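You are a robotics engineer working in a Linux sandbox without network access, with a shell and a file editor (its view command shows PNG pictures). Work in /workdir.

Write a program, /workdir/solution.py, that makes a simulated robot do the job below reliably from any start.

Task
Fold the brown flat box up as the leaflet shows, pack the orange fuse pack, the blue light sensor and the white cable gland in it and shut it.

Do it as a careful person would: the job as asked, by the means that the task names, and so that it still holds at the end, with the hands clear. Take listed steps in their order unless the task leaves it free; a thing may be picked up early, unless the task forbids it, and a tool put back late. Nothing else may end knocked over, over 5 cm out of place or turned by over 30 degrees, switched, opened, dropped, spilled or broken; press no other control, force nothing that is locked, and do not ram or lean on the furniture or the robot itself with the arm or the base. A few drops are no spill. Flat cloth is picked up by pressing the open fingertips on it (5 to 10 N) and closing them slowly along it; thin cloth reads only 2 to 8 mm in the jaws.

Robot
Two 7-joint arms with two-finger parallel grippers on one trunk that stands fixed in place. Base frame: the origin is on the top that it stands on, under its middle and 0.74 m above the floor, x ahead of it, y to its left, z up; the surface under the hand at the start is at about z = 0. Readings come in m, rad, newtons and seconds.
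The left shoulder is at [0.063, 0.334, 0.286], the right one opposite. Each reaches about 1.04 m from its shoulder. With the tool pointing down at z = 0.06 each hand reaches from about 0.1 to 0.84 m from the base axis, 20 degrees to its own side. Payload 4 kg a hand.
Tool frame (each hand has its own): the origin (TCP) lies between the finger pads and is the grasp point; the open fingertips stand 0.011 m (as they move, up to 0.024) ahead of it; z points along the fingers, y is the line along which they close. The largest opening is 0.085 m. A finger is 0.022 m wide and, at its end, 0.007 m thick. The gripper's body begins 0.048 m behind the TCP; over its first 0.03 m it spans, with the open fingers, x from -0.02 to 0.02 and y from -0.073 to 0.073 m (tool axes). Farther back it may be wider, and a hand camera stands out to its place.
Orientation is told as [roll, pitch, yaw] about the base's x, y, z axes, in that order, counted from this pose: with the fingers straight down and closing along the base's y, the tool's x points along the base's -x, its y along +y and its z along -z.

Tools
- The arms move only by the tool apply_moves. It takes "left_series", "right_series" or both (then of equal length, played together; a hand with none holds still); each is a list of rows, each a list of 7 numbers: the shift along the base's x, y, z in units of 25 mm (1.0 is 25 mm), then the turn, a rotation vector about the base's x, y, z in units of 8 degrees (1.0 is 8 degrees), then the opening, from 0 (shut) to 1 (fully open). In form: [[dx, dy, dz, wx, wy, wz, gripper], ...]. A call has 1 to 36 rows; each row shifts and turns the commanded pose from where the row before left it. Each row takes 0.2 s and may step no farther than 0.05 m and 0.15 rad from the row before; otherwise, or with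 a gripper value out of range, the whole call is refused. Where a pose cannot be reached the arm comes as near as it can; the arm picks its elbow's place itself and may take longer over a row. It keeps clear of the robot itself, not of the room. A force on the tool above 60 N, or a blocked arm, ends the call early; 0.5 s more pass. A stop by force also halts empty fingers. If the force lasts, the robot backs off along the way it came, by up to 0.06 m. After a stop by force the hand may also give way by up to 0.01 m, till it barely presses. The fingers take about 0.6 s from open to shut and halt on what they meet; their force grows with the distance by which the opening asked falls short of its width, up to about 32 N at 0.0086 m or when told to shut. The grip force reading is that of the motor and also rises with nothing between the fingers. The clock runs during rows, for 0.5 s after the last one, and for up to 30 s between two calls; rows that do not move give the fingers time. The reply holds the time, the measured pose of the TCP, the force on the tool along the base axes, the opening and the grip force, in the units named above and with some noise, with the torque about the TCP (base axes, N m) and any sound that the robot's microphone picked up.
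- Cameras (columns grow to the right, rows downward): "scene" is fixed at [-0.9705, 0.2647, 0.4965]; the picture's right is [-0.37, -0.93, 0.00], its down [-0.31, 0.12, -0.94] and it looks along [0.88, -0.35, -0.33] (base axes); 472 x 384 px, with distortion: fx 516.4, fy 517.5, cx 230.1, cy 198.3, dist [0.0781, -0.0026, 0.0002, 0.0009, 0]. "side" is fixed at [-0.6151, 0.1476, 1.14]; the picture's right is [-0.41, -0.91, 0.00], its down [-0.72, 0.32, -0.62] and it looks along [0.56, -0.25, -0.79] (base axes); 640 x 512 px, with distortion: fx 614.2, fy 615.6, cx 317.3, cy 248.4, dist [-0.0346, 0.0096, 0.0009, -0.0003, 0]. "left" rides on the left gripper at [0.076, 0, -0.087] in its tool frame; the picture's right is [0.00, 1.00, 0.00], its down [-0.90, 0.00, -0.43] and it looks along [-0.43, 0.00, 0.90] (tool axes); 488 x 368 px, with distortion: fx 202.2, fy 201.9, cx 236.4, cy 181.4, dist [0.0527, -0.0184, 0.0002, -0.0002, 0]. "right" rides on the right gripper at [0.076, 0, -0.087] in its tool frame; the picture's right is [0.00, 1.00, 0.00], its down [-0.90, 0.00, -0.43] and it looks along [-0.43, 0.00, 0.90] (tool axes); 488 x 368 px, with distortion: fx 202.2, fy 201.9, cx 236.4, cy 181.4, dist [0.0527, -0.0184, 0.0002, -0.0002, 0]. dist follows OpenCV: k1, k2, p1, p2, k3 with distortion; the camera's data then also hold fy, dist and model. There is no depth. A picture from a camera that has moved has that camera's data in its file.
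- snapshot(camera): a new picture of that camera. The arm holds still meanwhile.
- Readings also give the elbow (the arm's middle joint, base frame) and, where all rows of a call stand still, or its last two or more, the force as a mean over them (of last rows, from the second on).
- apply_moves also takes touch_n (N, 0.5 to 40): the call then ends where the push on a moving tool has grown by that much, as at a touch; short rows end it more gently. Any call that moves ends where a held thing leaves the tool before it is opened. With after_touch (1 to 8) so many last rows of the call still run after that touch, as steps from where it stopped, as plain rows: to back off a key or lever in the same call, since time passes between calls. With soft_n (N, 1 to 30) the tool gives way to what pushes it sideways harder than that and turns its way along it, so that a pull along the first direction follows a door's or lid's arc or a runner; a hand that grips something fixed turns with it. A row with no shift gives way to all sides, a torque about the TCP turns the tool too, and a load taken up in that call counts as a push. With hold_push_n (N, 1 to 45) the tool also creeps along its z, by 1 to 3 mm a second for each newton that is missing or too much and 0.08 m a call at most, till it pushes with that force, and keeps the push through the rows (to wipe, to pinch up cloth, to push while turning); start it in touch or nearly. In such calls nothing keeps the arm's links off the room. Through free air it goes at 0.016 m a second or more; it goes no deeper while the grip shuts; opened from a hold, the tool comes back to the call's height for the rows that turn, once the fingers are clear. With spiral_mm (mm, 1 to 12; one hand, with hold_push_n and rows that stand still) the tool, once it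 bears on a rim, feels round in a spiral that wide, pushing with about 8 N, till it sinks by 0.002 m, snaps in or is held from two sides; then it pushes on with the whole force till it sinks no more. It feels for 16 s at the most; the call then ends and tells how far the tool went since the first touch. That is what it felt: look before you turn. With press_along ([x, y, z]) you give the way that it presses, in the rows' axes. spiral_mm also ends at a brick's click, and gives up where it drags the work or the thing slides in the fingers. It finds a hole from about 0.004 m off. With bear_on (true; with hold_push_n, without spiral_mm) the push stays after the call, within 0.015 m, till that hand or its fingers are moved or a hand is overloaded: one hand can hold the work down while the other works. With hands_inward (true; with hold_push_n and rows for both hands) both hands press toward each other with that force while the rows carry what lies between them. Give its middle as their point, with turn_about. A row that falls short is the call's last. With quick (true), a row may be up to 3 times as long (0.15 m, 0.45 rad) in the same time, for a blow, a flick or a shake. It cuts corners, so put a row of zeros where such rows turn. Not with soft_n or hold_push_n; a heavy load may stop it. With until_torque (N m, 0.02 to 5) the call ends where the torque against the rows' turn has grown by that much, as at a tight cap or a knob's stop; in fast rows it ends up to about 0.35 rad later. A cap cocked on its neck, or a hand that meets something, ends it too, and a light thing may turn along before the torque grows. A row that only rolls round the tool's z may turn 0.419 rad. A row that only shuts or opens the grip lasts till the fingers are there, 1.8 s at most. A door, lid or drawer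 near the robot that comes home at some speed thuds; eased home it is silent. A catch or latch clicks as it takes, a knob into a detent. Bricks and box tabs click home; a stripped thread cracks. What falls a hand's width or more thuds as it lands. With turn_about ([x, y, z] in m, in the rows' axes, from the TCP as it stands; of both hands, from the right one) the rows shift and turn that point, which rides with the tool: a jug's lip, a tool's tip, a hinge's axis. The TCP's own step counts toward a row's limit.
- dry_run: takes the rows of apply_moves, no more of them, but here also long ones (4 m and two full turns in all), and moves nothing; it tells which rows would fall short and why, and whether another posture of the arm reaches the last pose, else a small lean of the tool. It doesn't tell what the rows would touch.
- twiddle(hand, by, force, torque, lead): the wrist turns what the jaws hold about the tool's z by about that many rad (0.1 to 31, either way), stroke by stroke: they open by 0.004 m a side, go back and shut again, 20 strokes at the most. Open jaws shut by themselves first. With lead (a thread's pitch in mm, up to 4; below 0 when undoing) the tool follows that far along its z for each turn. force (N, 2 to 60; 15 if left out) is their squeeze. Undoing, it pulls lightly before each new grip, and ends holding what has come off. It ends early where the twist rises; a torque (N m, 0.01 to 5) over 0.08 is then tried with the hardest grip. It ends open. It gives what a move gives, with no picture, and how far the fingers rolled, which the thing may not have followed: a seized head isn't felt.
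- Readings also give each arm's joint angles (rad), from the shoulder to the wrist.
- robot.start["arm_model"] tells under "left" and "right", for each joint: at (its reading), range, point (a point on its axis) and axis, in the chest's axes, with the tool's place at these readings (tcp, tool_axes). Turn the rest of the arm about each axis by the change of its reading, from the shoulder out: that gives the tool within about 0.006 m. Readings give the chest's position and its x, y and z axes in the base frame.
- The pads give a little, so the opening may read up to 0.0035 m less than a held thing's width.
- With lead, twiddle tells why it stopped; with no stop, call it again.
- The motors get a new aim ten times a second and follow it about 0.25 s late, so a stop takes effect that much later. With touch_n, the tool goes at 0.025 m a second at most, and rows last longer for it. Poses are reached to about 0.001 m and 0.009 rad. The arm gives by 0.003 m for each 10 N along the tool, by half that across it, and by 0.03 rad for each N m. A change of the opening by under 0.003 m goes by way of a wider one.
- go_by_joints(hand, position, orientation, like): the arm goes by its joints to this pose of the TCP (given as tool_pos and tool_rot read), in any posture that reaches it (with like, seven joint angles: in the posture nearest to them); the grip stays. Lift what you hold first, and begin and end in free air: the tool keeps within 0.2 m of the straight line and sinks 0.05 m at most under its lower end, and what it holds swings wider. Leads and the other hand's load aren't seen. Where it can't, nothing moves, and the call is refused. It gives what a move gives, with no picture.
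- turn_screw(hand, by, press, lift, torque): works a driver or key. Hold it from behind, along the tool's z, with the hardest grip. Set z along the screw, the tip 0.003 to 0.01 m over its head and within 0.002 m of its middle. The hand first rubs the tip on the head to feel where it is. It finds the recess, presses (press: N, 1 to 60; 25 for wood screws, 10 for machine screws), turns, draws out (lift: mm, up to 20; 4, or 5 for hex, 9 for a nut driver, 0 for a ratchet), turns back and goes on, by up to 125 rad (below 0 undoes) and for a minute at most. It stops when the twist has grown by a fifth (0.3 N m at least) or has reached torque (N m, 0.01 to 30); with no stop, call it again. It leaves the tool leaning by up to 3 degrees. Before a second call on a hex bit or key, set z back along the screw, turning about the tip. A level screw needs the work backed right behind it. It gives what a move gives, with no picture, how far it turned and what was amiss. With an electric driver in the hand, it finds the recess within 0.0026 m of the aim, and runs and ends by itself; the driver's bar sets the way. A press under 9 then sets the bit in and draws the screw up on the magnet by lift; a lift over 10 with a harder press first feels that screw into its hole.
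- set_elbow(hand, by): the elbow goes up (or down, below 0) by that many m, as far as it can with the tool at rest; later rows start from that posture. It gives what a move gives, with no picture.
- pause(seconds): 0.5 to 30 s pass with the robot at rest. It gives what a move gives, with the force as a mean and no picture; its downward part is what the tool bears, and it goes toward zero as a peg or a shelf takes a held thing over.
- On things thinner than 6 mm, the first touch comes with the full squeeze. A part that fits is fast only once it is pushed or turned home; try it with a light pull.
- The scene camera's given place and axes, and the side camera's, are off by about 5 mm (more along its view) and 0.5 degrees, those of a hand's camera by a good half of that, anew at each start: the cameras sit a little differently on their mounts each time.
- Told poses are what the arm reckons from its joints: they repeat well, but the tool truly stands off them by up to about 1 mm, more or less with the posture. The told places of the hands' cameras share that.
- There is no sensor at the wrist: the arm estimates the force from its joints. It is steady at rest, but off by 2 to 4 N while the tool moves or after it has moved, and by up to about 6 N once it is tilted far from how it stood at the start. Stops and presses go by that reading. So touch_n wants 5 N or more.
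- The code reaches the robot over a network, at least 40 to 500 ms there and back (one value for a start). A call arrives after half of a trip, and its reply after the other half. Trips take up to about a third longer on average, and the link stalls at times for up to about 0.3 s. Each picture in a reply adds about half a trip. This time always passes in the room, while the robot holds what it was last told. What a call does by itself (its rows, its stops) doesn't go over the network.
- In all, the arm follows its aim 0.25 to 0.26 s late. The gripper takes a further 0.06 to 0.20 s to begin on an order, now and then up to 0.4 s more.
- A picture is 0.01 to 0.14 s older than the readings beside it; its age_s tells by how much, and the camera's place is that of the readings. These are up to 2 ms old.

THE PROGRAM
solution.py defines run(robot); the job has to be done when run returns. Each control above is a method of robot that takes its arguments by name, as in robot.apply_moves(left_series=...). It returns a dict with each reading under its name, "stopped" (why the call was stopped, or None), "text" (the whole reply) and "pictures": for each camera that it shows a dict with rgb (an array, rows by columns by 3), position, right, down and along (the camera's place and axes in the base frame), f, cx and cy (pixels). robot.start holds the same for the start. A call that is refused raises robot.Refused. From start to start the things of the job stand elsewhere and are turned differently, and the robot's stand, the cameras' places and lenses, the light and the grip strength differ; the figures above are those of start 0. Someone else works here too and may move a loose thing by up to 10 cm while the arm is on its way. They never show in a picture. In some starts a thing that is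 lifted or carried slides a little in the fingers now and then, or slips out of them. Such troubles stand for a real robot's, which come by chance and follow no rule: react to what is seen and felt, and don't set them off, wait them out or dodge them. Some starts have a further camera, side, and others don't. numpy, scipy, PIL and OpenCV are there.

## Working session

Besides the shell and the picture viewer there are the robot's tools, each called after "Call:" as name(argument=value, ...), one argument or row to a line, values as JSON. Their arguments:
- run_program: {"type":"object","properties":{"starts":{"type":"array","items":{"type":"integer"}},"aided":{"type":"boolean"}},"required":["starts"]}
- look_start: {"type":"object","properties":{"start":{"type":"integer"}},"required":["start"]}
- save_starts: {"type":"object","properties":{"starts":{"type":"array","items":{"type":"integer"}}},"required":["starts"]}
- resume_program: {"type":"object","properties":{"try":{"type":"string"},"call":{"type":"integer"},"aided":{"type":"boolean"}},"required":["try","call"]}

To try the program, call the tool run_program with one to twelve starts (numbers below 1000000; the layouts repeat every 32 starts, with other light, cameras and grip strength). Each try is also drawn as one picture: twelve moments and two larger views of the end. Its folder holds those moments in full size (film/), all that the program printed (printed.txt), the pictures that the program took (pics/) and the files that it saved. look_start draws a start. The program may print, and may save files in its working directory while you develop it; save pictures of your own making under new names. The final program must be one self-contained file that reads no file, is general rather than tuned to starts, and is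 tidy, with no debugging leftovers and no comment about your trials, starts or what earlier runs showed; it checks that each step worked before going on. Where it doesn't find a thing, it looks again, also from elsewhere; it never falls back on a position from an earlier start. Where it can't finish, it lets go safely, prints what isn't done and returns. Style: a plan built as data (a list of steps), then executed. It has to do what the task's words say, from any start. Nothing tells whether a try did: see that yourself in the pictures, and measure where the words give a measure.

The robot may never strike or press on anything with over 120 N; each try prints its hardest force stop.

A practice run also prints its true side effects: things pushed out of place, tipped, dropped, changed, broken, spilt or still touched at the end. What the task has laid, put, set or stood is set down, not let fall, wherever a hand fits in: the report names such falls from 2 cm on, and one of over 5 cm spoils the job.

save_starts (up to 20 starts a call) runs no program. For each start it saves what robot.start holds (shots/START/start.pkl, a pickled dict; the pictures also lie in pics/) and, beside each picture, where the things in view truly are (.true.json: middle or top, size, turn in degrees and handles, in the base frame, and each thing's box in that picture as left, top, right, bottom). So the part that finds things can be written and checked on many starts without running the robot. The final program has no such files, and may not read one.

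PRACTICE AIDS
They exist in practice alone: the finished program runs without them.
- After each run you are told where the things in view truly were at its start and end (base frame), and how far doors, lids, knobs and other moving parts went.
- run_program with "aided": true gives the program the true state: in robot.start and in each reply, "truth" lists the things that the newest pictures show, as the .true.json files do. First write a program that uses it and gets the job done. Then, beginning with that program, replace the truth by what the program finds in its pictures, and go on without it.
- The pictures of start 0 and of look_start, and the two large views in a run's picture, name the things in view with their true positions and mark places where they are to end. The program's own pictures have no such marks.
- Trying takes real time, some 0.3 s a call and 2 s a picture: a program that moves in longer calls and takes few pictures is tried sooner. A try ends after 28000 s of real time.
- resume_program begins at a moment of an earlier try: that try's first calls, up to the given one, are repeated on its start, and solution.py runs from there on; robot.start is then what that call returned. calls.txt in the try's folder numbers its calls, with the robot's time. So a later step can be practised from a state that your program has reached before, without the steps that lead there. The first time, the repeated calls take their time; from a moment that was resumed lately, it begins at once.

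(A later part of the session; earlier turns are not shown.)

```bash
cd /workdir && cat src/6_job.py
```

```text
# ---------------------------------------------------------------- the job's state, and getting to the work

@cache
def viewpoints(height, away_from=None):
    """The role of holding the hand's camera over a frame's origin, turned away from a given azimuth."""
    def style(azimuth, tilt, aside):
        axes = lean(X, tilt) @ facing(X)
        camera = height * np.array([np.tan(np.radians(8 + tilt)), aside, 1])
        pose = Pose(camera - axes @ CAMERA_AT, axes, 0.0).at((0, 0, azimuth))
        return Style(lambda: pose, abs(tilt) / 80 + abs(aside) / 2)

    return Role([style(*option) for option in grid(np.arange(0, 360, 30), (-20, 0, 20), (-0.4, 0, 0.4))
                 if away_from is None or abs(wrap(option[0] - away_from)) >= 110], [()])


class Job:
    """What is known of the box, the parts and the room, kept up to date by looking."""

    def __init__(self, robot):
        self.robot, self.arms, self.room = robot, Arms(robot), Room()
        self.cameras = {name: Camera(name, picture) for name, picture in robot.start["pictures"].items()}
        self.fixed = [name for name in self.cameras if name not in HANDS]
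        self.place, self.angles = None, {}
        self.parts, self.packed = {}, set()
        self.shunned = []

    def card(self):
        return np.zeros((0, 3)) if self.place is None else to_world(self.place, card_points(self.angles))

    def loose(self):
        """The parts that lie on the bench, each as a ball."""
        return {name: dots([*place[:2], 5], np.hypot(*PARTS[name].size[:2]) / 2 + 5)
                for name, place in self.parts.items() if name not in self.packed}

    def in_box(self, name):
        return (np.abs(to_local(self.place, self.parts[name])[:2]) < (90, 72)).all()

    def wedged(self):
        """The loose parts that lie so near the outside of a standing wall that no hand can lift them."""
        walls = dots(to_world(self.place, standing(self.angles)))
        return {name: ball for name, ball in self.loose().items()
                if ball.gap(walls) < 25 and not self.in_box(name) and not self.plan_lift(name, [self.parts[name]] * 2)}

    def choose(self, roles, place, hands=HANDS):
        return choose(self.room, roles, place, self.arms.joints(), joined([dots(()), *self.loose().values()]), hands)

    def airspace(self, hand):
        return Airspace(self.room, hand, self.arms.pose(hand).opening, self.card(), self.arms.balls(OTHER[hand]))

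    def travel(self, hand, route):
        """Follows a route, if there is one and the robot takes it; else its next posture is shunned from then on."""
        for posture in route or ():
            try:
                self.arms.travel(hand, posture)
            except Refusal:
                self.room.dead_ends.append((hand, posture))
                return False
        return bool(route)

    def step_aside(self, hand, work):
        return any(self.travel(hand, self.airspace(hand).way_out(self.arms.joints()[hand], work)) for _ in range(2))

    def bring(self, choice, busy=dots(())):
        """Takes the chosen hands to their first keys, and an idle arm out of their way and of a busy space.

        Tells whether it could; a posture that was not reached is shunned from then on.
        """
        arms, goals = self.arms, {trial.hand: trial for trial in choice.trials}
        work = joined([trial.swept for trial in choice.trials] + [busy])
        arms.open_to({hand: min(arms.aim[hand].opening, goals[hand].role.openings[0] if hand in goals else 0)
                      for hand in HANDS})
        waiting = list(goals)
        for _ in range(8):
            hand = waiting[0]
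            if OTHER[hand] not in goals and arms.balls(OTHER[hand]).gap(work) < 25:
                if not self.step_aside(OTHER[hand], work):
                    self.step_aside(hand, arms.balls(OTHER[hand])._replace(radii=arms.balls(hand).radii + 120))
                continue
            routes = ((hand, self.airspace(hand).route(arms.joints()[hand], goals[hand].q)) for hand in waiting
                      if body_balls(hand, goals[hand].q, 0).gap(arms.balls(OTHER[hand])) > 0)
            hand, route = next((found for found in routes if found[1]), (hand, None))
            if self.travel(hand, route):
                waiting.remove(hand)
            elif self.room.ease(hand, goals[hand].q, 0) < -0.9:
                break
            elif not route:
                way = body_balls(hand, np.linspace(arms.joints()[hand], goals[hand].q, 6), 0)
                way = Balls(way.centres.reshape(-1, 3), np.tile(way.radii, 6))
                if not self.step_aside(OTHER[hand], way):
                    self.step_aside(OTHER[hand], goals[hand].swept)
                waiting = [hand] + [other for other in goals if other != hand]
            if not waiting:
                arms.open_to({hand: trial.role.openings[0] for hand, trial in goals.items()})
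                return True
        self.room.dead_ends.append((waiting[0], goals[waiting[0]].q))
        return False

    def view(self, name, picture=None):
        bodies = [self.arms.balls(hand) for hand in HANDS] + [dots(list(SHOULDER.values()), 100)]
        bodies += [dots(np.linspace(a, b, int(1.2 * norm(b - a) / radius) + 2), radius) for a, b, radius in POSTS]
        if self.arms.carrying:
            bodies += [dots(tip_of(self.arms.pose(hand), -8 * Z), 38) for hand in HANDS]
        body = joined(bodies)
        view = View(self.cameras[name], picture or self.robot.snapshot(camera=name)["pictures"][name],
                    Balls(body.centres, body.radii + 4))
        view.ignore_leaflet(self.room.leaflet)
        return view

    def from_above(self, place, height, hands=HANDS):
        """Takes a hand's camera over a place and gives its view; asked again, one from another side."""
        place, azimuth = np.array([place[0], place[1], 0.0]), None
        sight = dots([place + Z * share * height for share in (0.3, 0.6)], 70)
        for _ in range(2):
            choices = (self.choose([viewpoints(height, azimuth)], place, hands) for _ in range(4))
            choice = next((choice for choice in choices if not choice or self.bring(choice, sight)), None)
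            if not choice:
                return
            hand = choice.trials[0].hand
            azimuth = round(np.degrees(np.arctan2(*self.arms.pose(hand).axes[1::-1, 0])))
            yield self.view(hand)

    def note_furniture(self, views):
        """Takes over the leaflet and the bench that fit the views best together, if they fit well enough."""
        best = 0.3
        for leaflet, face in find_leaflets(views, self.place):
            for view in views:
                view.ignore_leaflet(leaflet)
            standing = np.vstack([to_world(leaflet, LEAFLET), *SHOULDER.values(), self.place])
            bench, edges = find_bench(views, leaflet, standing)
            if face + edges > best:
                best, self.room.leaflet, self.room.bench = face + edges, leaflet, bench
        for view in views:
            view.ignore_leaflet(self.room.leaflet)

    def note_parts(self, views, names, within=np.inf):
        """Takes over where views show parts, the clearest view counting; gives the doubts of those seen."""
        doubts = {}
        for name in names:
            others = dots([place * [1, 1, 0] for other, place in self.parts.items() if other != name], 24)
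            before = self.parts.get(name)
            finds = [find for view in views for find in find_part(view, name)
                     if self.room.inside(find.place) > -10 and dots(find.place * [1, 1, 0]).gap(others) > 0
                     and (before is None or norm((find.place - before)[:2]) < within)]
            if finds:
                place, doubts[name] = min(finds, key=lambda find: find.doubt)
                if before is None or within == np.inf or norm((place - before)[:2]) > 1.5 * doubts[name]:
                    self.parts[name] = place
        return doubts

    def survey(self):
        """Finds the blank, the furniture and the parts, and learns how the cameras sit on their mounts."""
        views = [self.view(name, picture) for name, picture in self.robot.start["pictures"].items()]
        for hand in HANDS:
            self.arms.to_height(hand, max(tip_of(self.arms.pose(hand))[2], LEAFLET[:, 2].max() + 70))
        further = (view for y in (-300, 0, 300) for view in self.from_above((450, y), 520))
        while (place := find_blank(views)) is None:
            views.append(next(further, None))
            if not views[-1]:
                raise Trouble("the flat box is nowhere to be seen")
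        self.place, earlier = place, views
        self.note_furniture(earlier)
        for height in (430, 480, 380):
            middle = to_world(self.place, 40 * Y[None])[0]
            views = [view for hand in HANDS for view in self.from_above(middle, height, [hand])]
            views += [self.view(name) for name in self.fixed]
            for camera in self.cameras.values():
                camera.mount = np.zeros(6)
            place = find_blank(views)
            fit = fit_box(views, self.place if place is None else place, {}, calibrate=True)
            self.place, earlier = fit.place, earlier + views
            self.note_furniture(earlier)
            if fit.share > 0.6 and self.room.bench is not None:
                break
        else:
            raise Trouble("the flat box and the bench cannot be made out")
        self.room.doubt = 12.0
        self.note_parts(views, PARTS)
        for name in PARTS:
            if name not in self.parts:
                self.find_again(name)

    def believe(self, fit):
        """Takes over the box's place from a fit that deserves it; tells whether it did."""
        sure = fit.share > 0.55 and (fit.doubt < 4.5 or apart(fit.place, self.place) < 8)
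        if sure:
            self.place = fit.place
        return sure

    def glance(self, hands):
        """Brings the places of the box and the parts up to date from where hands are; tells whether it could."""
        views = [self.view(hand) for hand in hands]
        self.note_parts(views, self.loose(), 160)
        return self.believe(locate_box(views, self.place, self.angles))

    def find_box(self):
        """Makes sure of the box's place from above."""
        views = [self.view(name) for name in self.fixed]
        for view in self.from_above(self.place, 420):
            views.append(view)
            starts = self.place + grid((0, -150, 150), (0, -150, 150), [0])
            if any(self.believe(locate_box(views, start, self.angles)) for start in starts):
                return
        raise Trouble("the box cannot be made out")

    def check(self, folds):
        """Measures hinges, from further sides when in doubt; tells whether each stands in its range."""
        usual = {name: angles[1] for name, angles in folds.items()}
        views = [self.view(hand) for hand in HANDS]
        further = self.from_above(to_world(self.place, card_points({**self.angles, **usual}, folds)).mean(0), 350)
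        while True:
            angles = {**self.angles, **usual}
            if fit_box(views, self.place, self.angles).found > 1.15 * fit_box(views, self.place, angles).found + 10:
                angles = dict(self.angles)
            for _ in range(2):
                measured, lead = measure_hinges(views, locate_box(views, self.place, angles).place, angles, list(folds))
                angles.update({name: usual[name] if abs(angle - usual[name]) < 7 else angle
                               for name, angle in measured.items()})
            self.angles = {name: angle for name, angle in angles.items() if angle > 12}
            right = all(low <= measured[name] <= high for name, (low, _, high) in folds.items())
            sure = self.believe(locate_box(views, self.place, self.angles)) and lead > 150
            view = None if sure and (right or len(views) > 2) else next(further, None)
            if not view:
                return right
            views.append(view)

    def begin(self, roles, path=()):
        """Gets hands to the start of roles on the box, clears parts out of their way, and makes sure of the box."""
        for _ in range(8):
            planned, choice = self.place, self.choose(roles, self.place)
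            if not choice:
                raise Trouble("the hands do not reach the work")
            zone = joined([trial.swept for trial in choice.trials] + [dots(self.card(), -25)]
                          + [dots(to_world(place, card_points(self.angles)[::3]), margin)
                             for place, margin in zip(path, np.linspace(12, 32, len(path)))])
            if names := self.in_the_way(zone, len(path) > 0):
                for name in names:
                    self.park(name, zone)
                continue
            dome = grid((-60, 60), (-110, 0, 110, 220), (80,))
            if not self.bring(choice, dots(to_world([self.place, *path], dome), 105)):
                continue
            if not self.glance([trial.hand for trial in choice.trials]):
                self.find_box()
                if apart(planned, self.place) < 20 and not self.bring(choice):
                    continue
            if apart(planned, self.place) < 20 and not self.in_the_way(zone, len(path) > 0):
                workers = [Worker(self.arms, trial, self.place) for trial in choice.trials]
                together(workers, [[worker.hover] for worker in workers], 20)
                return workers
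        raise Trouble("the hands do not get to the work")

    def in_the_way(self, zone, of_slide):
        """The loose parts in a zone; a slide is planned to take the box away from the wedged ones."""
        return [name for name, ball in self.loose().items()
                if ball.gap(zone) < 0 and not (of_slide and (self.in_box(name) or name in self.wedged()))]

    def park(self, name, zone, onward=()):
        """Puts a part on a free spot of the bench outside a zone, from where a hand can take it to onward places."""
        place = self.parts[name]
        if not self.plan_lift(name, [place, place]):
            return rake(self, name)
        spots = to_world(self.room.bench, grid(*[np.arange(70 - half, half - 69, 29) for half in BENCH_HALF], [0]))
        others = joined([dots(())] + [ball for other, ball in self.loose().items() if other != name])
        balls = Balls(spots[:, None] + Z * 10, np.array([40.0]))
        room = np.minimum(balls.gap(joined([zone, dots(self.card()[::3])])), 40 if onward else 160)
        reach = cdist(spots, [shoulder * [1, 1, 0] for shoulder in SHOULDER.values()]).min(1)
        worth = (room - 0.2 * norm(spots[:, :2] - place[:2]) - 0.2 * norm(spots[:, :2] - self.place[:2])
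                 - np.maximum(reach - 590, 0) - 0.6 * np.maximum(200 - spots[:, 0], 0)
                 - 1.5 * np.maximum(80 - self.room.gap(balls), 0))
        worth[(room < 15) | (balls.gap(others) < 20) | (self.room.gap(balls) < 30)] = -np.inf
        for _ in range(40):
            if np.isinf(worth.max()):
                break
            spot = spots[np.argmax(worth)] + Z * place[2]
            if all(self.plan_lift(name, ends) for ends in [[place, spot]] + [[spot, goal] for goal in onward]):
                return self.shift_part(name, lambda: spot)
            worth[norm((spots - spot)[:, :2]) < 70] = -np.inf
        raise Trouble(f"there is no free spot for the {name}")

    def plan_lift(self, name, ends):
        try:
            return self.choose([lifting(PARTS[name], ends, self.card())], ORIGIN)
        except Trouble:
            return None

    def find_again(self, name):
        """Looks for a part from above where it was, then all over the bench."""
        middles = [self.parts[name]] if name in self.parts else []
        middles += [self.place, *sorted(to_world(self.room.bench, grid((-460, -150, 150, 460), (-170, 130), [0])),
                                        key=lambda middle: norm((middle - self.place)[:2]))]
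        if not any(self.note_parts([view], [name]) for middle in middles for view in self.from_above(middle, 380)):
            raise Trouble(f"the {name} is nowhere to be seen")

    def reach_for(self, name, target):
        """Takes a hand over a part till a close look bears its place out; gives the hand and the ends of its way."""
        for _ in range(6):
            ends = [self.parts[name], target()]
            choice = self.plan_lift(name, ends)
            if not choice:
                raise Trouble(f"no hand can take the {name} to its place")
            if not self.bring(choice):
                continue
            hand = Worker(self.arms, choice.trials[0], ORIGIN)
            doubt = self.note_parts([self.view(hand.hand)], [name]).get(name)
            if doubt is None:
                self.find_again(name)
                continue
            seen = self.parts[name] - Z * 180 * round((self.parts[name][2] - ends[0][2]) / 180)
            if apart(ends[0], seen) < (45 if doubt < 5 else 12):
                ends[0] = self.parts[name] = seen
                return hand, ends
        raise Trouble(f"the {name} does not stay where it was seen")

    def shift_part(self, name, target, boxed=False):
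        """Sets a part down on the bench or in the box, at the place that target() gives; gives the hand used."""
        arms, width = self.arms, PARTS[name].size[1]
        for _ in range(5):
            hand, ends = self.reach_for(name, target)
            hand.go((0, 70, width + 24), speed=20)
            hand.feel((0, GRIP_HEIGHT, width + 24))
            hand.go((0, GRIP_HEIGHT, 0))
            try:
                arms.carrying = True
                hold_fast(hand, [(share, None, 0) for share in np.linspace(0, 1, 7)], 18)
                if boxed and not (self.glance([hand.hand]) and apart(ends[1], target()) < 45):
                    raise Trouble("the box is no longer where it was")
                ends[1] = target()
                set_down(hand, 1, CARD * boxed)
                self.parts[name] = ends[1]
                return hand.hand
            except Trouble as trouble:
                print(f"moving the {name}: {trouble}")
            if holds(hand):
                way = [(share, HOVER, 0) for share in np.linspace(1, 0, 13)]
                nearest = np.argmin([norm(pose.point - arms.pose(hand.hand).point) for pose in hand.poses(way)])
                hand.go(*way[min(nearest + 1, 12):], speed=18)
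                set_down(hand, 0, 0)
                self.find_box()
            else:
                self.parts[name] = arms.pose(hand.hand).point * [1, 1, 0]
                arms.withdraw()
                self.find_again(name)
        raise Trouble(f"the {name} does not stay in the fingers")

    def berth(self, places, angles):
        """How far the box, folded so and at these places, is from the furniture, the posts and the bench's edge."""
        corners = [PANELS[name].corners @ R.T + t for name, (R, t) in fold(angles).items()]
        card = np.vstack([card_points(angles)[::9], *corners])
        lying = np.vstack([PANELS["floor"].corners, (140 if "back wall" in angles else 215) * Y])
        gaps = self.room.inside(to_world(places, lying)).min(1) - 10
        on = np.nonzero(gaps > -60)[0]
        points = to_world(places[on], card)
        gaps[on] = np.minimum.reduce([gaps[on], self.room.to_furniture(points).min(1) - 5,
                                      self.room.to_posts(points[:, card[:, 2] > 8]).min(1, initial=99) - 10])
        return gaps

    def footing(self, places, folds):
        """1 where the creases to be folded lie on the bench, less where the card could give way over its edge."""
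        creases = np.array([ORIGIN] + [PANELS[name].corners[:2].mean(0) for name in folds])
        return 1 / (1 + np.maximum(15 - self.room.inside(to_world(places, creases)).min(-1), 0) / 20)

    def ease_at(self, place, roles, folds):
        """How well a step can be done with the box at a place: 0 where not at all, 1 at best."""
        choice = self.berth(place[None], {**self.angles, **folds})[0] > -8 and self.choose(roles, place)
        return choice.ease * self.footing(place, folds) if choice else 0

    def slides(self, start, avoided=()):
        """The places that the box can slide straight to, well off some balls; the flat blank cannot be turned."""
        steps = np.arange(-630, 631, 30)
        places = start + grid(steps, steps, np.arange(-90, 91, 10) if handles(self) else [0])
        places = places[self.room.inside(places * [1, 1, 0]) > 90]

        def clear_of(ball):
            return lambda places: Balls(to_world(places, card_points(self.angles)[::2]), 40).gap(ball)

        for gap in [partial(self.berth, angles=self.angles), *map(clear_of, avoided)]:
            least = min(0, gap(start[None])[0] - 3)
            for share in (1, 0.5, 0.25, 0.75, 0.12, 0.37, 0.62, 0.87):
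                places = places[gap(between(start, places, share)) > least * (1 - share ** 3)]
        for shunned in self.shunned:
            places = places[apart(places, shunned) > 60]
        return places[apart(places, start) > 20]

    def stations(self, start, demands):
        """The places one slide from a start that may suit the next step, the best for the coming steps first."""
        places = self.slides(start)
        cramped = (np.maximum(220 - self.room.to_posts(places * [1, 1, 0] + 80 * Z), 0)
                   + np.maximum(100 - places[:, 0], 0))
        worth = -apart(places, start) / (1500 if handles(self) else 500) - cramped / 200
        outlines = Balls(to_world(places, card_points(self.angles)[::25]), 40)
        for ball in self.loose().values():
            worth -= 0.15 * (outlines.gap(ball) < 0)
        alive, angles = np.arange(len(places)), self.angles
        for k, (roles, folds) in enumerate(demands if handles(self) else demands[:1]):
            angles = {**angles, **folds}
            alive = alive[self.berth(places[alive], angles) > 0]
            rough = rough_worth(self.room, roles, places[alive])
            alive, rough = alive[np.isfinite(rough)], rough[np.isfinite(rough)]
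            worth[alive] += 0.7 ** k * (0.8 + rough) * self.footing(places[alive], folds)
            if k == 0:
                able = alive
            alive = alive[np.argsort(-worth[alive])[:600]]
        return places[able[np.argsort(-worth[able])]]

    def best_station(self, start, demands, ease=0):
        """A place that a hand can slide the box to and where the next step has more than some ease, or None."""
        best = None
        for place in spread_out(self.stations(start, demands), 45, 25):
            there = self.ease_at(place, *demands[0])
            if there > ease and self.choose([sliding(self, start, place)], start):
                best, ease = place, there
            if ease > 0.45:
                break
        return best

    def detour(self, demands):
        """Two slides, by way of a roomy place, to where the next step can be done; none if there are no such."""
        places = self.slides(self.place)
        for via in spread_out(places[np.argsort(-self.berth(places, self.angles))], 110, 12):
            if self.choose([sliding(self, self.place, via)], self.place):
                if (goal := self.best_station(via, demands)) is not None:
                    return [via, goal]
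        return []

    def unwedge(self):
        """Slides the box the shortest way off the wedged parts, if there are any."""
        if wedged := self.wedged():
            places = self.slides(self.place, wedged.values())
            for goal in spread_out(places[np.argsort(apart(places, self.place))], 45, 25):
                if self.choose([sliding(self, self.place, goal)], self.place):
                    return carry_box(self, goal)

    def settle(self, demands, move_anyway=False):
        """Slides the box to a better place, unless the hands can do the next step well where it is."""
        self.unwedge()
        if move_anyway:
            self.shunned.append(self.place)
        here = self.ease_at(self.place, *demands[0])
        stay = here and not move_anyway
        if stay and here > 0.3:
            return
        goal = self.best_station(self.place, demands, here + 0.1 if stay else 0)
        for goal in [goal] if goal is not None else [] if here else self.detour(demands):
            self.shunned.append(goal)
            (carry_box if handles(self) else drag_blank)(self, goal)
            self.shunned.pop()
```

```bash
cd /workdir && cat src/5_robot.py src/4_planner.py
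```

```text
# ---------------------------------------------------------------- driving the robot

FEELING = {"speed": 5, "touch_n": 12}
MOST_GIVE = 28.0
NOTCHES = 24


class Arms:
    """The calls that move the arms, with a record of where each hand is told to be."""

    def __init__(self, robot):
        self.robot, self.readings = robot, robot.start
        self.aim = {hand: self.pose(hand) for hand in HANDS}
        self.carrying, self.holder, self.clicks = False, None, 0

    def pose(self, hand):
        axes = Rotation.from_euler("xyz", self.readings[f"{hand}_tool_rot"]).as_matrix() @ TOOL_DOWN
        return Pose(1000 * np.array(self.readings[f"{hand}_tool_pos"]), axes,
                    min(OPEN, 1000 * self.readings[f"{hand}_gripper_width"]))

    def force(self, hand):
        return np.array(self.readings[f"{hand}_wrist_force"])

    def joints(self):
        return {hand: np.array(self.readings[f"{hand}_joint angles"]) for hand in HANDS}

    def balls(self, hand):
        return body_balls(hand, self.joints()[hand], self.pose(hand).opening)

    def call(self, control, **arguments):
        try:
            self.readings = getattr(self.robot, control)(**arguments)
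        except self.robot.Refused as refusal:
            raise Refusal(f"the robot refused: {refusal}") from None
        self.clicks += self.readings["text"].count("click")
        stop = self.readings["stopped"] or ("out of reach" in self.readings["text"] and "a pose was out of reach")
        if stop:
            self.take_stock()
        return stop

    def take_stock(self):
        """Takes the hands to be told to be where they are."""
        self.aim = {hand: self.pose(hand)._replace(opening=self.aim[hand].opening) for hand in HANDS}

    def pause(self, seconds):
        self.call("pause", seconds=seconds)

    def move(self, paths, speed, **options):
        """Takes hands through their poses, in step with each other, at so many mm a row."""
        ahead = [{**self.aim, **dict(zip(paths, poses))} for poses in zip(*paths.values())]
        restarts = 0
        while ahead:
            ahead = [row for a, b in zip([self.aim] + ahead, ahead) for row in self.split(a, b, speed)]
            rows = ahead[:36]
            series = {f"{hand}_series": [self.row(a[hand], b[hand]) for a, b in zip([self.aim] + rows, rows)]
                      for hand in HANDS if hand in paths or restarts}
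            stop = self.call("apply_moves", **series, **options)
            if not stop:
                self.aim, ahead = rows[-1], ahead[36:]
            elif "left the tool" in stop and not self.carrying and restarts < 6:
                ahead, restarts = ahead[int(re.search(r"row (\d+)", stop)[1]) - 1:], restarts + 1
                self.aim = {hand: self.aim[hand]._replace(opening=ahead[0][hand].opening) for hand in HANDS}
            else:
                raise Trouble(stop)

    @staticmethod
    def split(start, end, speed):
        turns = {hand: rotvec(end[hand].axes @ start[hand].axes.T) for hand in HANDS}
        count = int(np.ceil(max(1, *[max(norm(end[hand].point - start[hand].point) / speed, norm(turns[hand]) / 0.13)
                                     for hand in HANDS]) - 1e-6))
        return [{hand: Pose(start[hand].point + share * (end[hand].point - start[hand].point),
                            cv2.Rodrigues(share * turns[hand])[0] @ start[hand].axes,
                            start[hand].opening + share * (end[hand].opening - start[hand].opening))
                 for hand in HANDS} for share in np.arange(1, count) / count] + [end]

    @staticmethod
    def row(start, end):
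        """The opening goes by whole notches, since the gripper takes a smaller change by way of a wider opening."""
        return np.r_[(end.point - start.point) / 25, np.degrees(rotvec(end.axes @ start.axes.T)) / 8,
                     np.round(np.clip(end.opening / OPEN, 0, 1) * NOTCHES) / NOTCHES].tolist()

    def travel(self, hand, posture):
        """Goes by the joints to a posture, in hops that stay near their straight lines."""
        start, route = self.joints()[hand], [posture]
        while route:
            _, _, tcp, axes, _ = links(hand, np.linspace(start, route[0], 9))
            if norm(tcp - np.linspace(tcp[0], tcp[-1], 9)).max() > 120 or tcp[:, 2].min() < tcp[::8, 2].min() - 25:
                route.insert(0, (start + route[0]) / 2)
                continue
            start = route.pop(0)
            stop = self.call("go_by_joints", hand=hand, position=(tcp[-1] / 1000).tolist(), like=start.tolist(),
                             orientation=Rotation.from_matrix(axes[-1] @ TOOL_DOWN).as_euler("xyz").tolist())
            if stop:
                raise Trouble(stop)
            self.aim = {**self.aim, hand: Pose(tcp[-1], axes[-1], self.aim[hand].opening)}

    def open_to(self, openings):
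        paths = {hand: [self.aim[hand]._replace(opening=opening)] for hand, opening in openings.items()
                 if abs(opening - self.aim[hand].opening) > 0.5}
        if paths:
            self.move(paths, 10)

    def to_height(self, hand, height, **options):
        """Takes a hand's fingertips straight up or down to a height, as far as they will go."""
        with suppress(Trouble):
            self.move({hand: [self.aim[hand].shifted(Z * (height - tip_of(self.aim[hand])[2]))]}, 10, **options)

    def withdraw(self):
        """Sets down whatever is held and lifts the hands straight up, last the one that holds the box down."""
        carrying, self.carrying = self.carrying, False
        for hand in sorted(HANDS, key=lambda hand: hand == self.holder):
            if self.aim[hand].opening < self.pose(hand).opening - 3:
                if carrying:
                    self.to_height(hand, 6, touch_n=7)
                with suppress(Trouble):
                    self.open_to({hand: min(OPEN, self.pose(hand).opening + 16)})
            if tip_of(self.pose(hand))[2] < 105:
                self.to_height(hand, 125)
        self.take_stock()


class Worker:
    """A hand at work in its chosen style, in a frame that stands at a place."""

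    def __init__(self, arms, trial, place):
        self.arms, self.hand, self.style, self.place = arms, trial.hand, trial.style, place
        self.hover = trial.role.keys[0]
        self.bias = ORIGIN

    def poses(self, path):
        return [self.style.pose(*coordinates).at(self.place) for coordinates in path]

    def go(self, *path, speed=6, **options):
        self.arms.move({self.hand: self.poses(path)}, speed, **options)

    def feel(self, *path):
        """Goes through air that ought to be free, and stops if it is not."""
        self.go(*path, **FEELING)

    def opening(self):
        return self.arms.pose(self.hand).opening

    def tare(self):
        self.bias = self.arms.force(self.hand)

    def force(self):
        return self.arms.force(self.hand) - self.bias

    def give(self):
        """How far the hand stands off from where it is told to be."""
        return self.arms.pose(self.hand).point - self.arms.aim[self.hand].point

    def way(self, start, end):
        """The direction from one set of coordinates to another."""
        a, b = self.poses([start, end])
        return unit(b.point - a.point)

    def press(self, newtons):
        """Bears straight down with a force, short of blocking a soft arm; the hand has to be in touch or nearly."""
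        for _ in range(7):
            force, give = self.force(), self.give()[2]
            miss = Z * newtons - force
            if (miss[2] < 0.1 * newtons or give > MOST_GIVE - 2) and np.abs(miss[:2]).max() < 4 and miss[2] > -4:
                return
            if tip_of(self.arms.pose(self.hand))[2] < -4:
                break
            softness = np.clip(give / force[2], 0.3, 1.1) if force[2] > 5 else 0.35
            step = -miss * [0.45, 0.45, 0] - Z * min(miss[2] * softness, MOST_GIVE - give)
            self.arms.move({self.hand: [self.arms.aim[self.hand].shifted(step * min(1, 14 / norm(step)))]}, 4)
        if self.force()[2] < 0.6 * newtons:
            raise Trouble("the hand finds nothing firm to press on")


def together(workers, paths, speed, **options):
    workers[0].arms.move({worker.hand: worker.poses(path) for worker, path in zip(workers, paths)}, speed, **options)


# ---------------------------------------------------------------- planning

class Room:
    """What stands round the arms: the robot's own posts, the leaflet, and the pegboard behind the bench."""
    WAYS = unit(np.vstack([grid((-1, 0, 1), (-1, 0, 1), (0,))[[0, 1, 2, 3, 5, 6, 7, 8]], Z,
                           [(x, y, z) for x in (-300, 0, 300) for y, z in ((-265, 152.5), (265, 40.5), (0, 300))]]))
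    EXTENT = (LEAFLET @ WAYS.T).max(0)

    def __init__(self):
        self.leaflet = self.bench = None
        self.doubt = 40.0
        self.dead_ends = []

    def to_posts(self, points):
        gaps = []
        for start, end, radius in POSTS:
            along = np.clip((points - start) @ (end - start) / norm(end - start) ** 2, 0, 1)
            gaps.append(norm(points - start - along[..., None] * (end - start)) - radius)
        return np.minimum.reduce(gaps)

    def to_furniture(self, points):
        gaps = np.full(points.shape[:-1], 999.0)
        if self.leaflet is not None:
            gaps = (to_local(self.leaflet, points) @ self.WAYS.T - self.EXTENT).max(-1)
        if self.bench is not None:
            gaps = np.minimum(gaps, BENCH_HALF[1] + 10 - to_local(self.bench, points)[..., 1])
        return gaps - self.doubt

    def gap(self, balls):
        return (np.minimum(self.to_posts(balls.centres) - 6, self.to_furniture(balls.centres)) - balls.radii).min(-1)

    def inside(self, points):
        """How far points are within the edges of the bench."""
        return (BENCH_HALF - np.abs(to_local(self.bench, points)[..., :2])).min(-1)

    def ease(self, hand, q, opening):
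        """How far postures are from all limits and obstacles: 0 at one, 1 or more when well clear."""
        balls = body_balls(hand, q, opening)
        upper = SHOULDER[hand] + (balls.centres[..., -5:-4, :] - SHOULDER[hand]) * np.linspace(0.15, 0.8, 3)[:, None]
        own = norm(balls.centres[..., :-10, None, :] - upper[..., None, :, :]) - balls.radii[:-10, None]
        return np.minimum.reduce([
            (np.minimum(q - JOINT_LOW, JOINT_HIGH - q).min(-1) - 0.05) / 0.25, (q[..., 3] - 0.3) / 0.5,
            (np.abs(q[..., 5]) - 0.1) / 0.25, self.gap(balls) / 35, (own.min((-1, -2)) - 85) / 35,
            *[norm(q - end) / 0.4 - 1 for arm, end in self.dead_ends if arm == hand]])

    def rough_ease(self, role, hand, places):
        """A quick guess at the ease of each of a role's styles (columns) at many places (rows)."""
        wrists = to_world(places, role.wrists.reshape(-1, 3)).reshape(len(places), *role.wrists.shape)
        reach = norm(wrists - SHOULDER[hand])
        bend = np.arccos(np.clip((reach ** 2 - UPPER_ARM ** 2 - FOREARM ** 2) / (2 * UPPER_ARM * FOREARM), -1, 1))
        ease = np.minimum((JOINT_HIGH[3] - 0.05 - bend) / 0.25, (bend - 0.3) / 0.5).min(-1) * (hand in role.hands)
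        i, j = np.nonzero(ease > 0)
        if len(i):
            wrists, ahead = wrists[i, j], role.axes[j, :, :, 2] @ spin(-places[i, 2])
            arms = []
            for swing in (-50, 0, 50):
                elbows = elbow_for(hand, wrists, swing)
                bend = np.arccos(np.clip((unit(wrists - elbows) * ahead).sum(-1), -1, 1))
                centres, radii = arm_balls(hand, elbows, wrists)
                gap = self.gap(Balls(centres[..., 3::2, :], radii[3::2]))
                arms.append(np.minimum((JOINT_HIGH[5] - 0.05 - bend) / 0.25, gap / 35).min(-1))
            palms = Balls(to_world(places[i], role.bulk.centres[j]), role.bulk.radii)
            ease[i, j] = np.minimum.reduce([ease[i, j], np.max(arms, 0), self.gap(palms) / 35])
        return np.minimum(ease, 1)


class Style(NamedTuple):
    """One way of holding the hand for a motion: gives the pose for the motion's coordinates."""
    pose: Callable
    cost: float = 0.0


class Role:
    """A hand's share of a step: the styles that keep it off the card and the bench, tried at key coordinates."""

    def __init__(self, styles, keys, card=(), touching=6, margin=0.0):
        self.keys, self.hands, card = keys, HANDS, dots(card, margin)
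        kept = []
        for style in styles:
            poses = [style.pose(*key) for key in keys]
            balls = [hand_balls(pose.opening) for pose in poses]
            palms = np.array([pose.point + b[:, :3] @ pose.axes.T for pose, b in zip(poses, balls)])
            radii = balls[0][:, 3]
            if (Balls(palms[:, touching:], radii[touching:]).gap(card).min() > -1
                    and (palms[:, 6:, 2] - radii[6:]).min() > 2):
                kept.append((style, [p.point for p in poses], [p.axes for p in poses], palms))
        if not kept:
            raise Trouble("no room for the hand")
        self.styles, *arrays = zip(*kept)
        self.points, self.axes, palms = (np.array(column) for column in arrays)
        self.openings = [pose.opening for pose in poses]
        self.costs = np.array([style.cost for style in self.styles])
        self.wrists = self.points - WRIST_TO_TCP * self.axes[..., 2]
        self.palms = Balls(palms.reshape(len(kept), -1, 3), np.tile(radii, len(keys)))
        big = np.tile(np.isin(np.arange(len(radii)), (0, 8, 9, 13, 15, 18, 20)), len(keys))
        self.bulk = Balls(self.palms.centres[:, big], self.palms.radii[big])


@cache
def hands_ease(first, second):
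    """For each pair of two roles' styles, how well the hands keep clear of each other."""
    return np.array([(second.bulk.gap(Balls(centres, first.bulk.radii)) - 4) / 30 for centres in first.bulk.centres])


class Trial(NamedTuple):
    """A role played by one hand in one style, from the posture q on."""
    hand: str
    role: Role
    style: Style
    q: np.ndarray
    swept: Balls
    ease: float
    cost: float


class Choice(NamedTuple):
    trials: tuple
    ease: float
    worth: float


def trials(room, role, hand, place, q_now, loose):
    """The best ways for a hand to play a role, found by following the arm through the keys."""
    rough = room.rough_ease(role, hand, place[None])[0]
    best = [i for i in np.argsort(role.costs - rough) if rough[i] > 0][:48]
    if not best:
        return []
    way, swing, flip = grid(best, np.arange(-75, 76, 25), (1, -1)).T
    way = way.astype(int)
    points, axes = to_world(place, role.points)[way], spin(place[2]) @ role.axes[way]
    first = q = postures(hand, points[:, 0], axes[:, 0], swing, flip)
    ease, swept = np.ones(len(q)), []
    cost = role.costs[way] + np.abs(swing) / 600 + norm(q - q_now) / 60
    for k, opening in enumerate(role.openings):
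        for share in (1 / 4, 1 / 3, 1 / 2, 1, 1) if k else (0,):
            q = follow(hand, q, points[:, k], axes[:, k], share)
            ease = np.minimum(ease, room.ease(hand, q, opening))
        swept.append(body_balls(hand, q, opening))
        ok = ease > 0
        if not ok.any():
            return []
        way, first, q, ease, cost, points, axes = (a[ok] for a in (way, first, q, ease, cost, points, axes))
        swept = [Balls(balls.centres[ok], balls.radii) for balls in swept]
    swept = joined(swept)
    cost = cost + 0.3 * (swept.gap(loose) < 0)
    found = []
    for i in np.argsort(cost - ease):
        if sum(trial.style is role.styles[way[i]] for trial in found) < 4:
            found.append(Trial(hand, role, role.styles[way[i]], first[i], Balls(swept.centres[i], swept.radii),
                               ease[i], cost[i]))
    return found


def choose(room, roles, place, joints, loose, hands=HANDS):
    """The hands, styles and postures that play one or two roles best at a place, or None."""
    options = []
    for order in itertools.permutations(hands, len(roles)):
        columns = [trials(room, role, hand, place, joints[hand], loose) for role, hand in zip(roles, order)]
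        for team in itertools.product(*columns):
            ease = min(trial.ease for trial in team)
            options.append(Choice(team, ease, ease - sum(trial.cost for trial in team)))
    best = None
    for option in sorted(options, key=lambda option: -option.worth):
        if best and option.worth <= best.worth:
            break
        ease = option.ease
        if len(roles) == 2:
            a, b = option.trials
            if hands_ease(*roles)[a.role.styles.index(a.style), b.role.styles.index(b.style)] <= 0:
                continue
            ease = min(ease, (a.swept.gap(b.swept) - 4) / 30)
        if ease > 0 and (not best or option.worth - option.ease + ease > best.worth):
            best = Choice(option.trials, ease, option.worth - option.ease + ease)
    return best


def rough_worth(room, roles, places):
    """A quick guess at how well one or two roles can be played at many places; -inf where not at all."""
    best = np.full(len(places), -np.inf)
    for order in itertools.permutations(HANDS, len(roles)):
        rows, tables = np.arange(len(places)), []
        for role, hand in zip(roles, order):
            table = room.rough_ease(role, hand, places[rows]) if len(rows) else np.zeros((0, len(role.styles)))
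            ok = table.max(1) > 0
            rows, tables = rows[ok], [t[ok] for t in tables + [table]]
        ease, cost = tables[0], roles[0].costs
        if len(roles) == 2:
            ease = np.minimum(np.minimum(ease[:, :, None], tables[1][:, None]), hands_ease(*roles))
            cost = cost[:, None] + roles[1].costs
        worth = np.where(ease > 0, ease - cost, -np.inf).reshape(len(rows), cost.size).max(1)
        best[rows] = np.maximum(best[rows], worth)
    return best


class Airspace:
    """Where one arm may travel, among the room, the card and other bodies."""

    def __init__(self, room, hand, opening, card, bodies):
        self.room, self.hand, self.opening, self.bodies = room, hand, opening, bodies
        self.card = cKDTree(card)
        self.random = np.random.default_rng()

    def freedom(self, q):
        balls = body_balls(self.hand, q, self.opening)
        near = self.card.query(balls.centres, distance_upper_bound=100)[0]
        low = (np.minimum(near - 15, balls.centres[..., 2] - 60) - balls.radii).min(-1)
        return np.minimum.reduce([low, self.room.gap(balls) - 5, balls.gap(self.bodies) - 15])

    def fit_for_a_stop(self, q):
        """Which postures are free and easy, with the fingers pointing downward."""
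        _, _, tcp, axes, _ = links(self.hand, q)
        fit = (axes[:, 2, 2] < -0.4) & (tcp[:, 2] < 750) & (self.room.ease(self.hand, q, self.opening) > 0)
        if fit.any():
            fit[fit] = self.freedom(q[fit]) > 8
        return fit

    def postures_near(self, q):
        q = q + self.random.normal(size=q.shape) * self.random.choice([0.12, 0.25, 0.5, 0.9], (len(q), 1))
        return q[self.fit_for_a_stop(q)]

    def free(self, ends, a, b):
        """Whether straight joint moves are free; near the given ends they may be as tight as those are."""
        q = a[..., None, :] + (b - a)[..., None, :] * np.linspace(0, 1, 12 + int(6 * norm(b - a).max()))[:, None]
        least = (self.freedom(ends) - 2 + 25 * norm(q[..., None, :] - ends)).min(-1)
        return (self.freedom(q) > np.minimum(0, least)).all(-1)

    def grow(self, tree, targets, free):
        """Lengthens a tree's paths, each target drawing the nearest of them some way toward itself."""
        tips = np.array([path[-1] for path in tree])
        nearest = cdist(targets, tips).argmin(1)
        ends = tips[nearest] + (targets - tips[nearest]) * self.random.choice([0.3, 0.6, 1, 1], (len(targets), 1))
        fit = np.nonzero(self.fit_for_a_stop(ends))[0][:160]
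        if len(fit):
            tree += [tree[nearest[i]] + [ends[i]] for i in fit[free(tips[nearest[fit]], ends[fit])]]
        return np.array([path[-1] for path in tree]), np.array([norm(np.diff(path, axis=0)).sum() for path in tree])

    def route(self, start, goal, rounds=8):
        """Postures that lead from one posture to another by straight joint moves, or None."""
        free = partial(self.free, np.array([start, goal]))
        if free(start, goal):
            return [goal]
        out, back = [[start]], [[goal]]
        seeds = start + (goal - start) * self.random.uniform(-0.2, 1.2, (1200, 1)).clip(0, 1)
        for k in range(rounds):
            targets = self.postures_near(seeds)
            if not len(targets):
                continue
            (a, to_a), (b, to_b) = (self.grow(tree, targets, free) for tree in (out, back))
            length = to_a[:, None] + (1.5 + 2 * k) * cdist(a, b) + to_b
            i, j = np.unravel_index(np.argsort(length, None)[:160], length.shape)
            for n in np.nonzero(free(a[i], b[j]))[0][:1]:
                path, route = np.array(out[i[n]] + back[j[n]][::-1]), []
                while len(path) > 1:
                    path = path[1 + np.nonzero(free(path[0], path[1:]))[0].max(initial=0):]
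                    route.append(path[0])
                return route
            seeds = self.random.choice(np.vstack([a, b, targets]), 1200)
        return None

    def way_out(self, start, work):
        """A route to the nearest posture that is well clear of some work, or None."""
        q = self.postures_near(np.tile(start, (3000, 1)))
        q = q[body_balls(self.hand, q, self.opening).gap(work) > 45]
        if not len(q):
            return None
        q = q[np.argsort(norm(q - start))[:240]]
        q = q[np.argsort(~self.free(start[None], start, q), kind="stable")]
        return next(filter(None, (self.route(start, goal, 2) for goal in q[::1 + len(q) // 8])), None)
```

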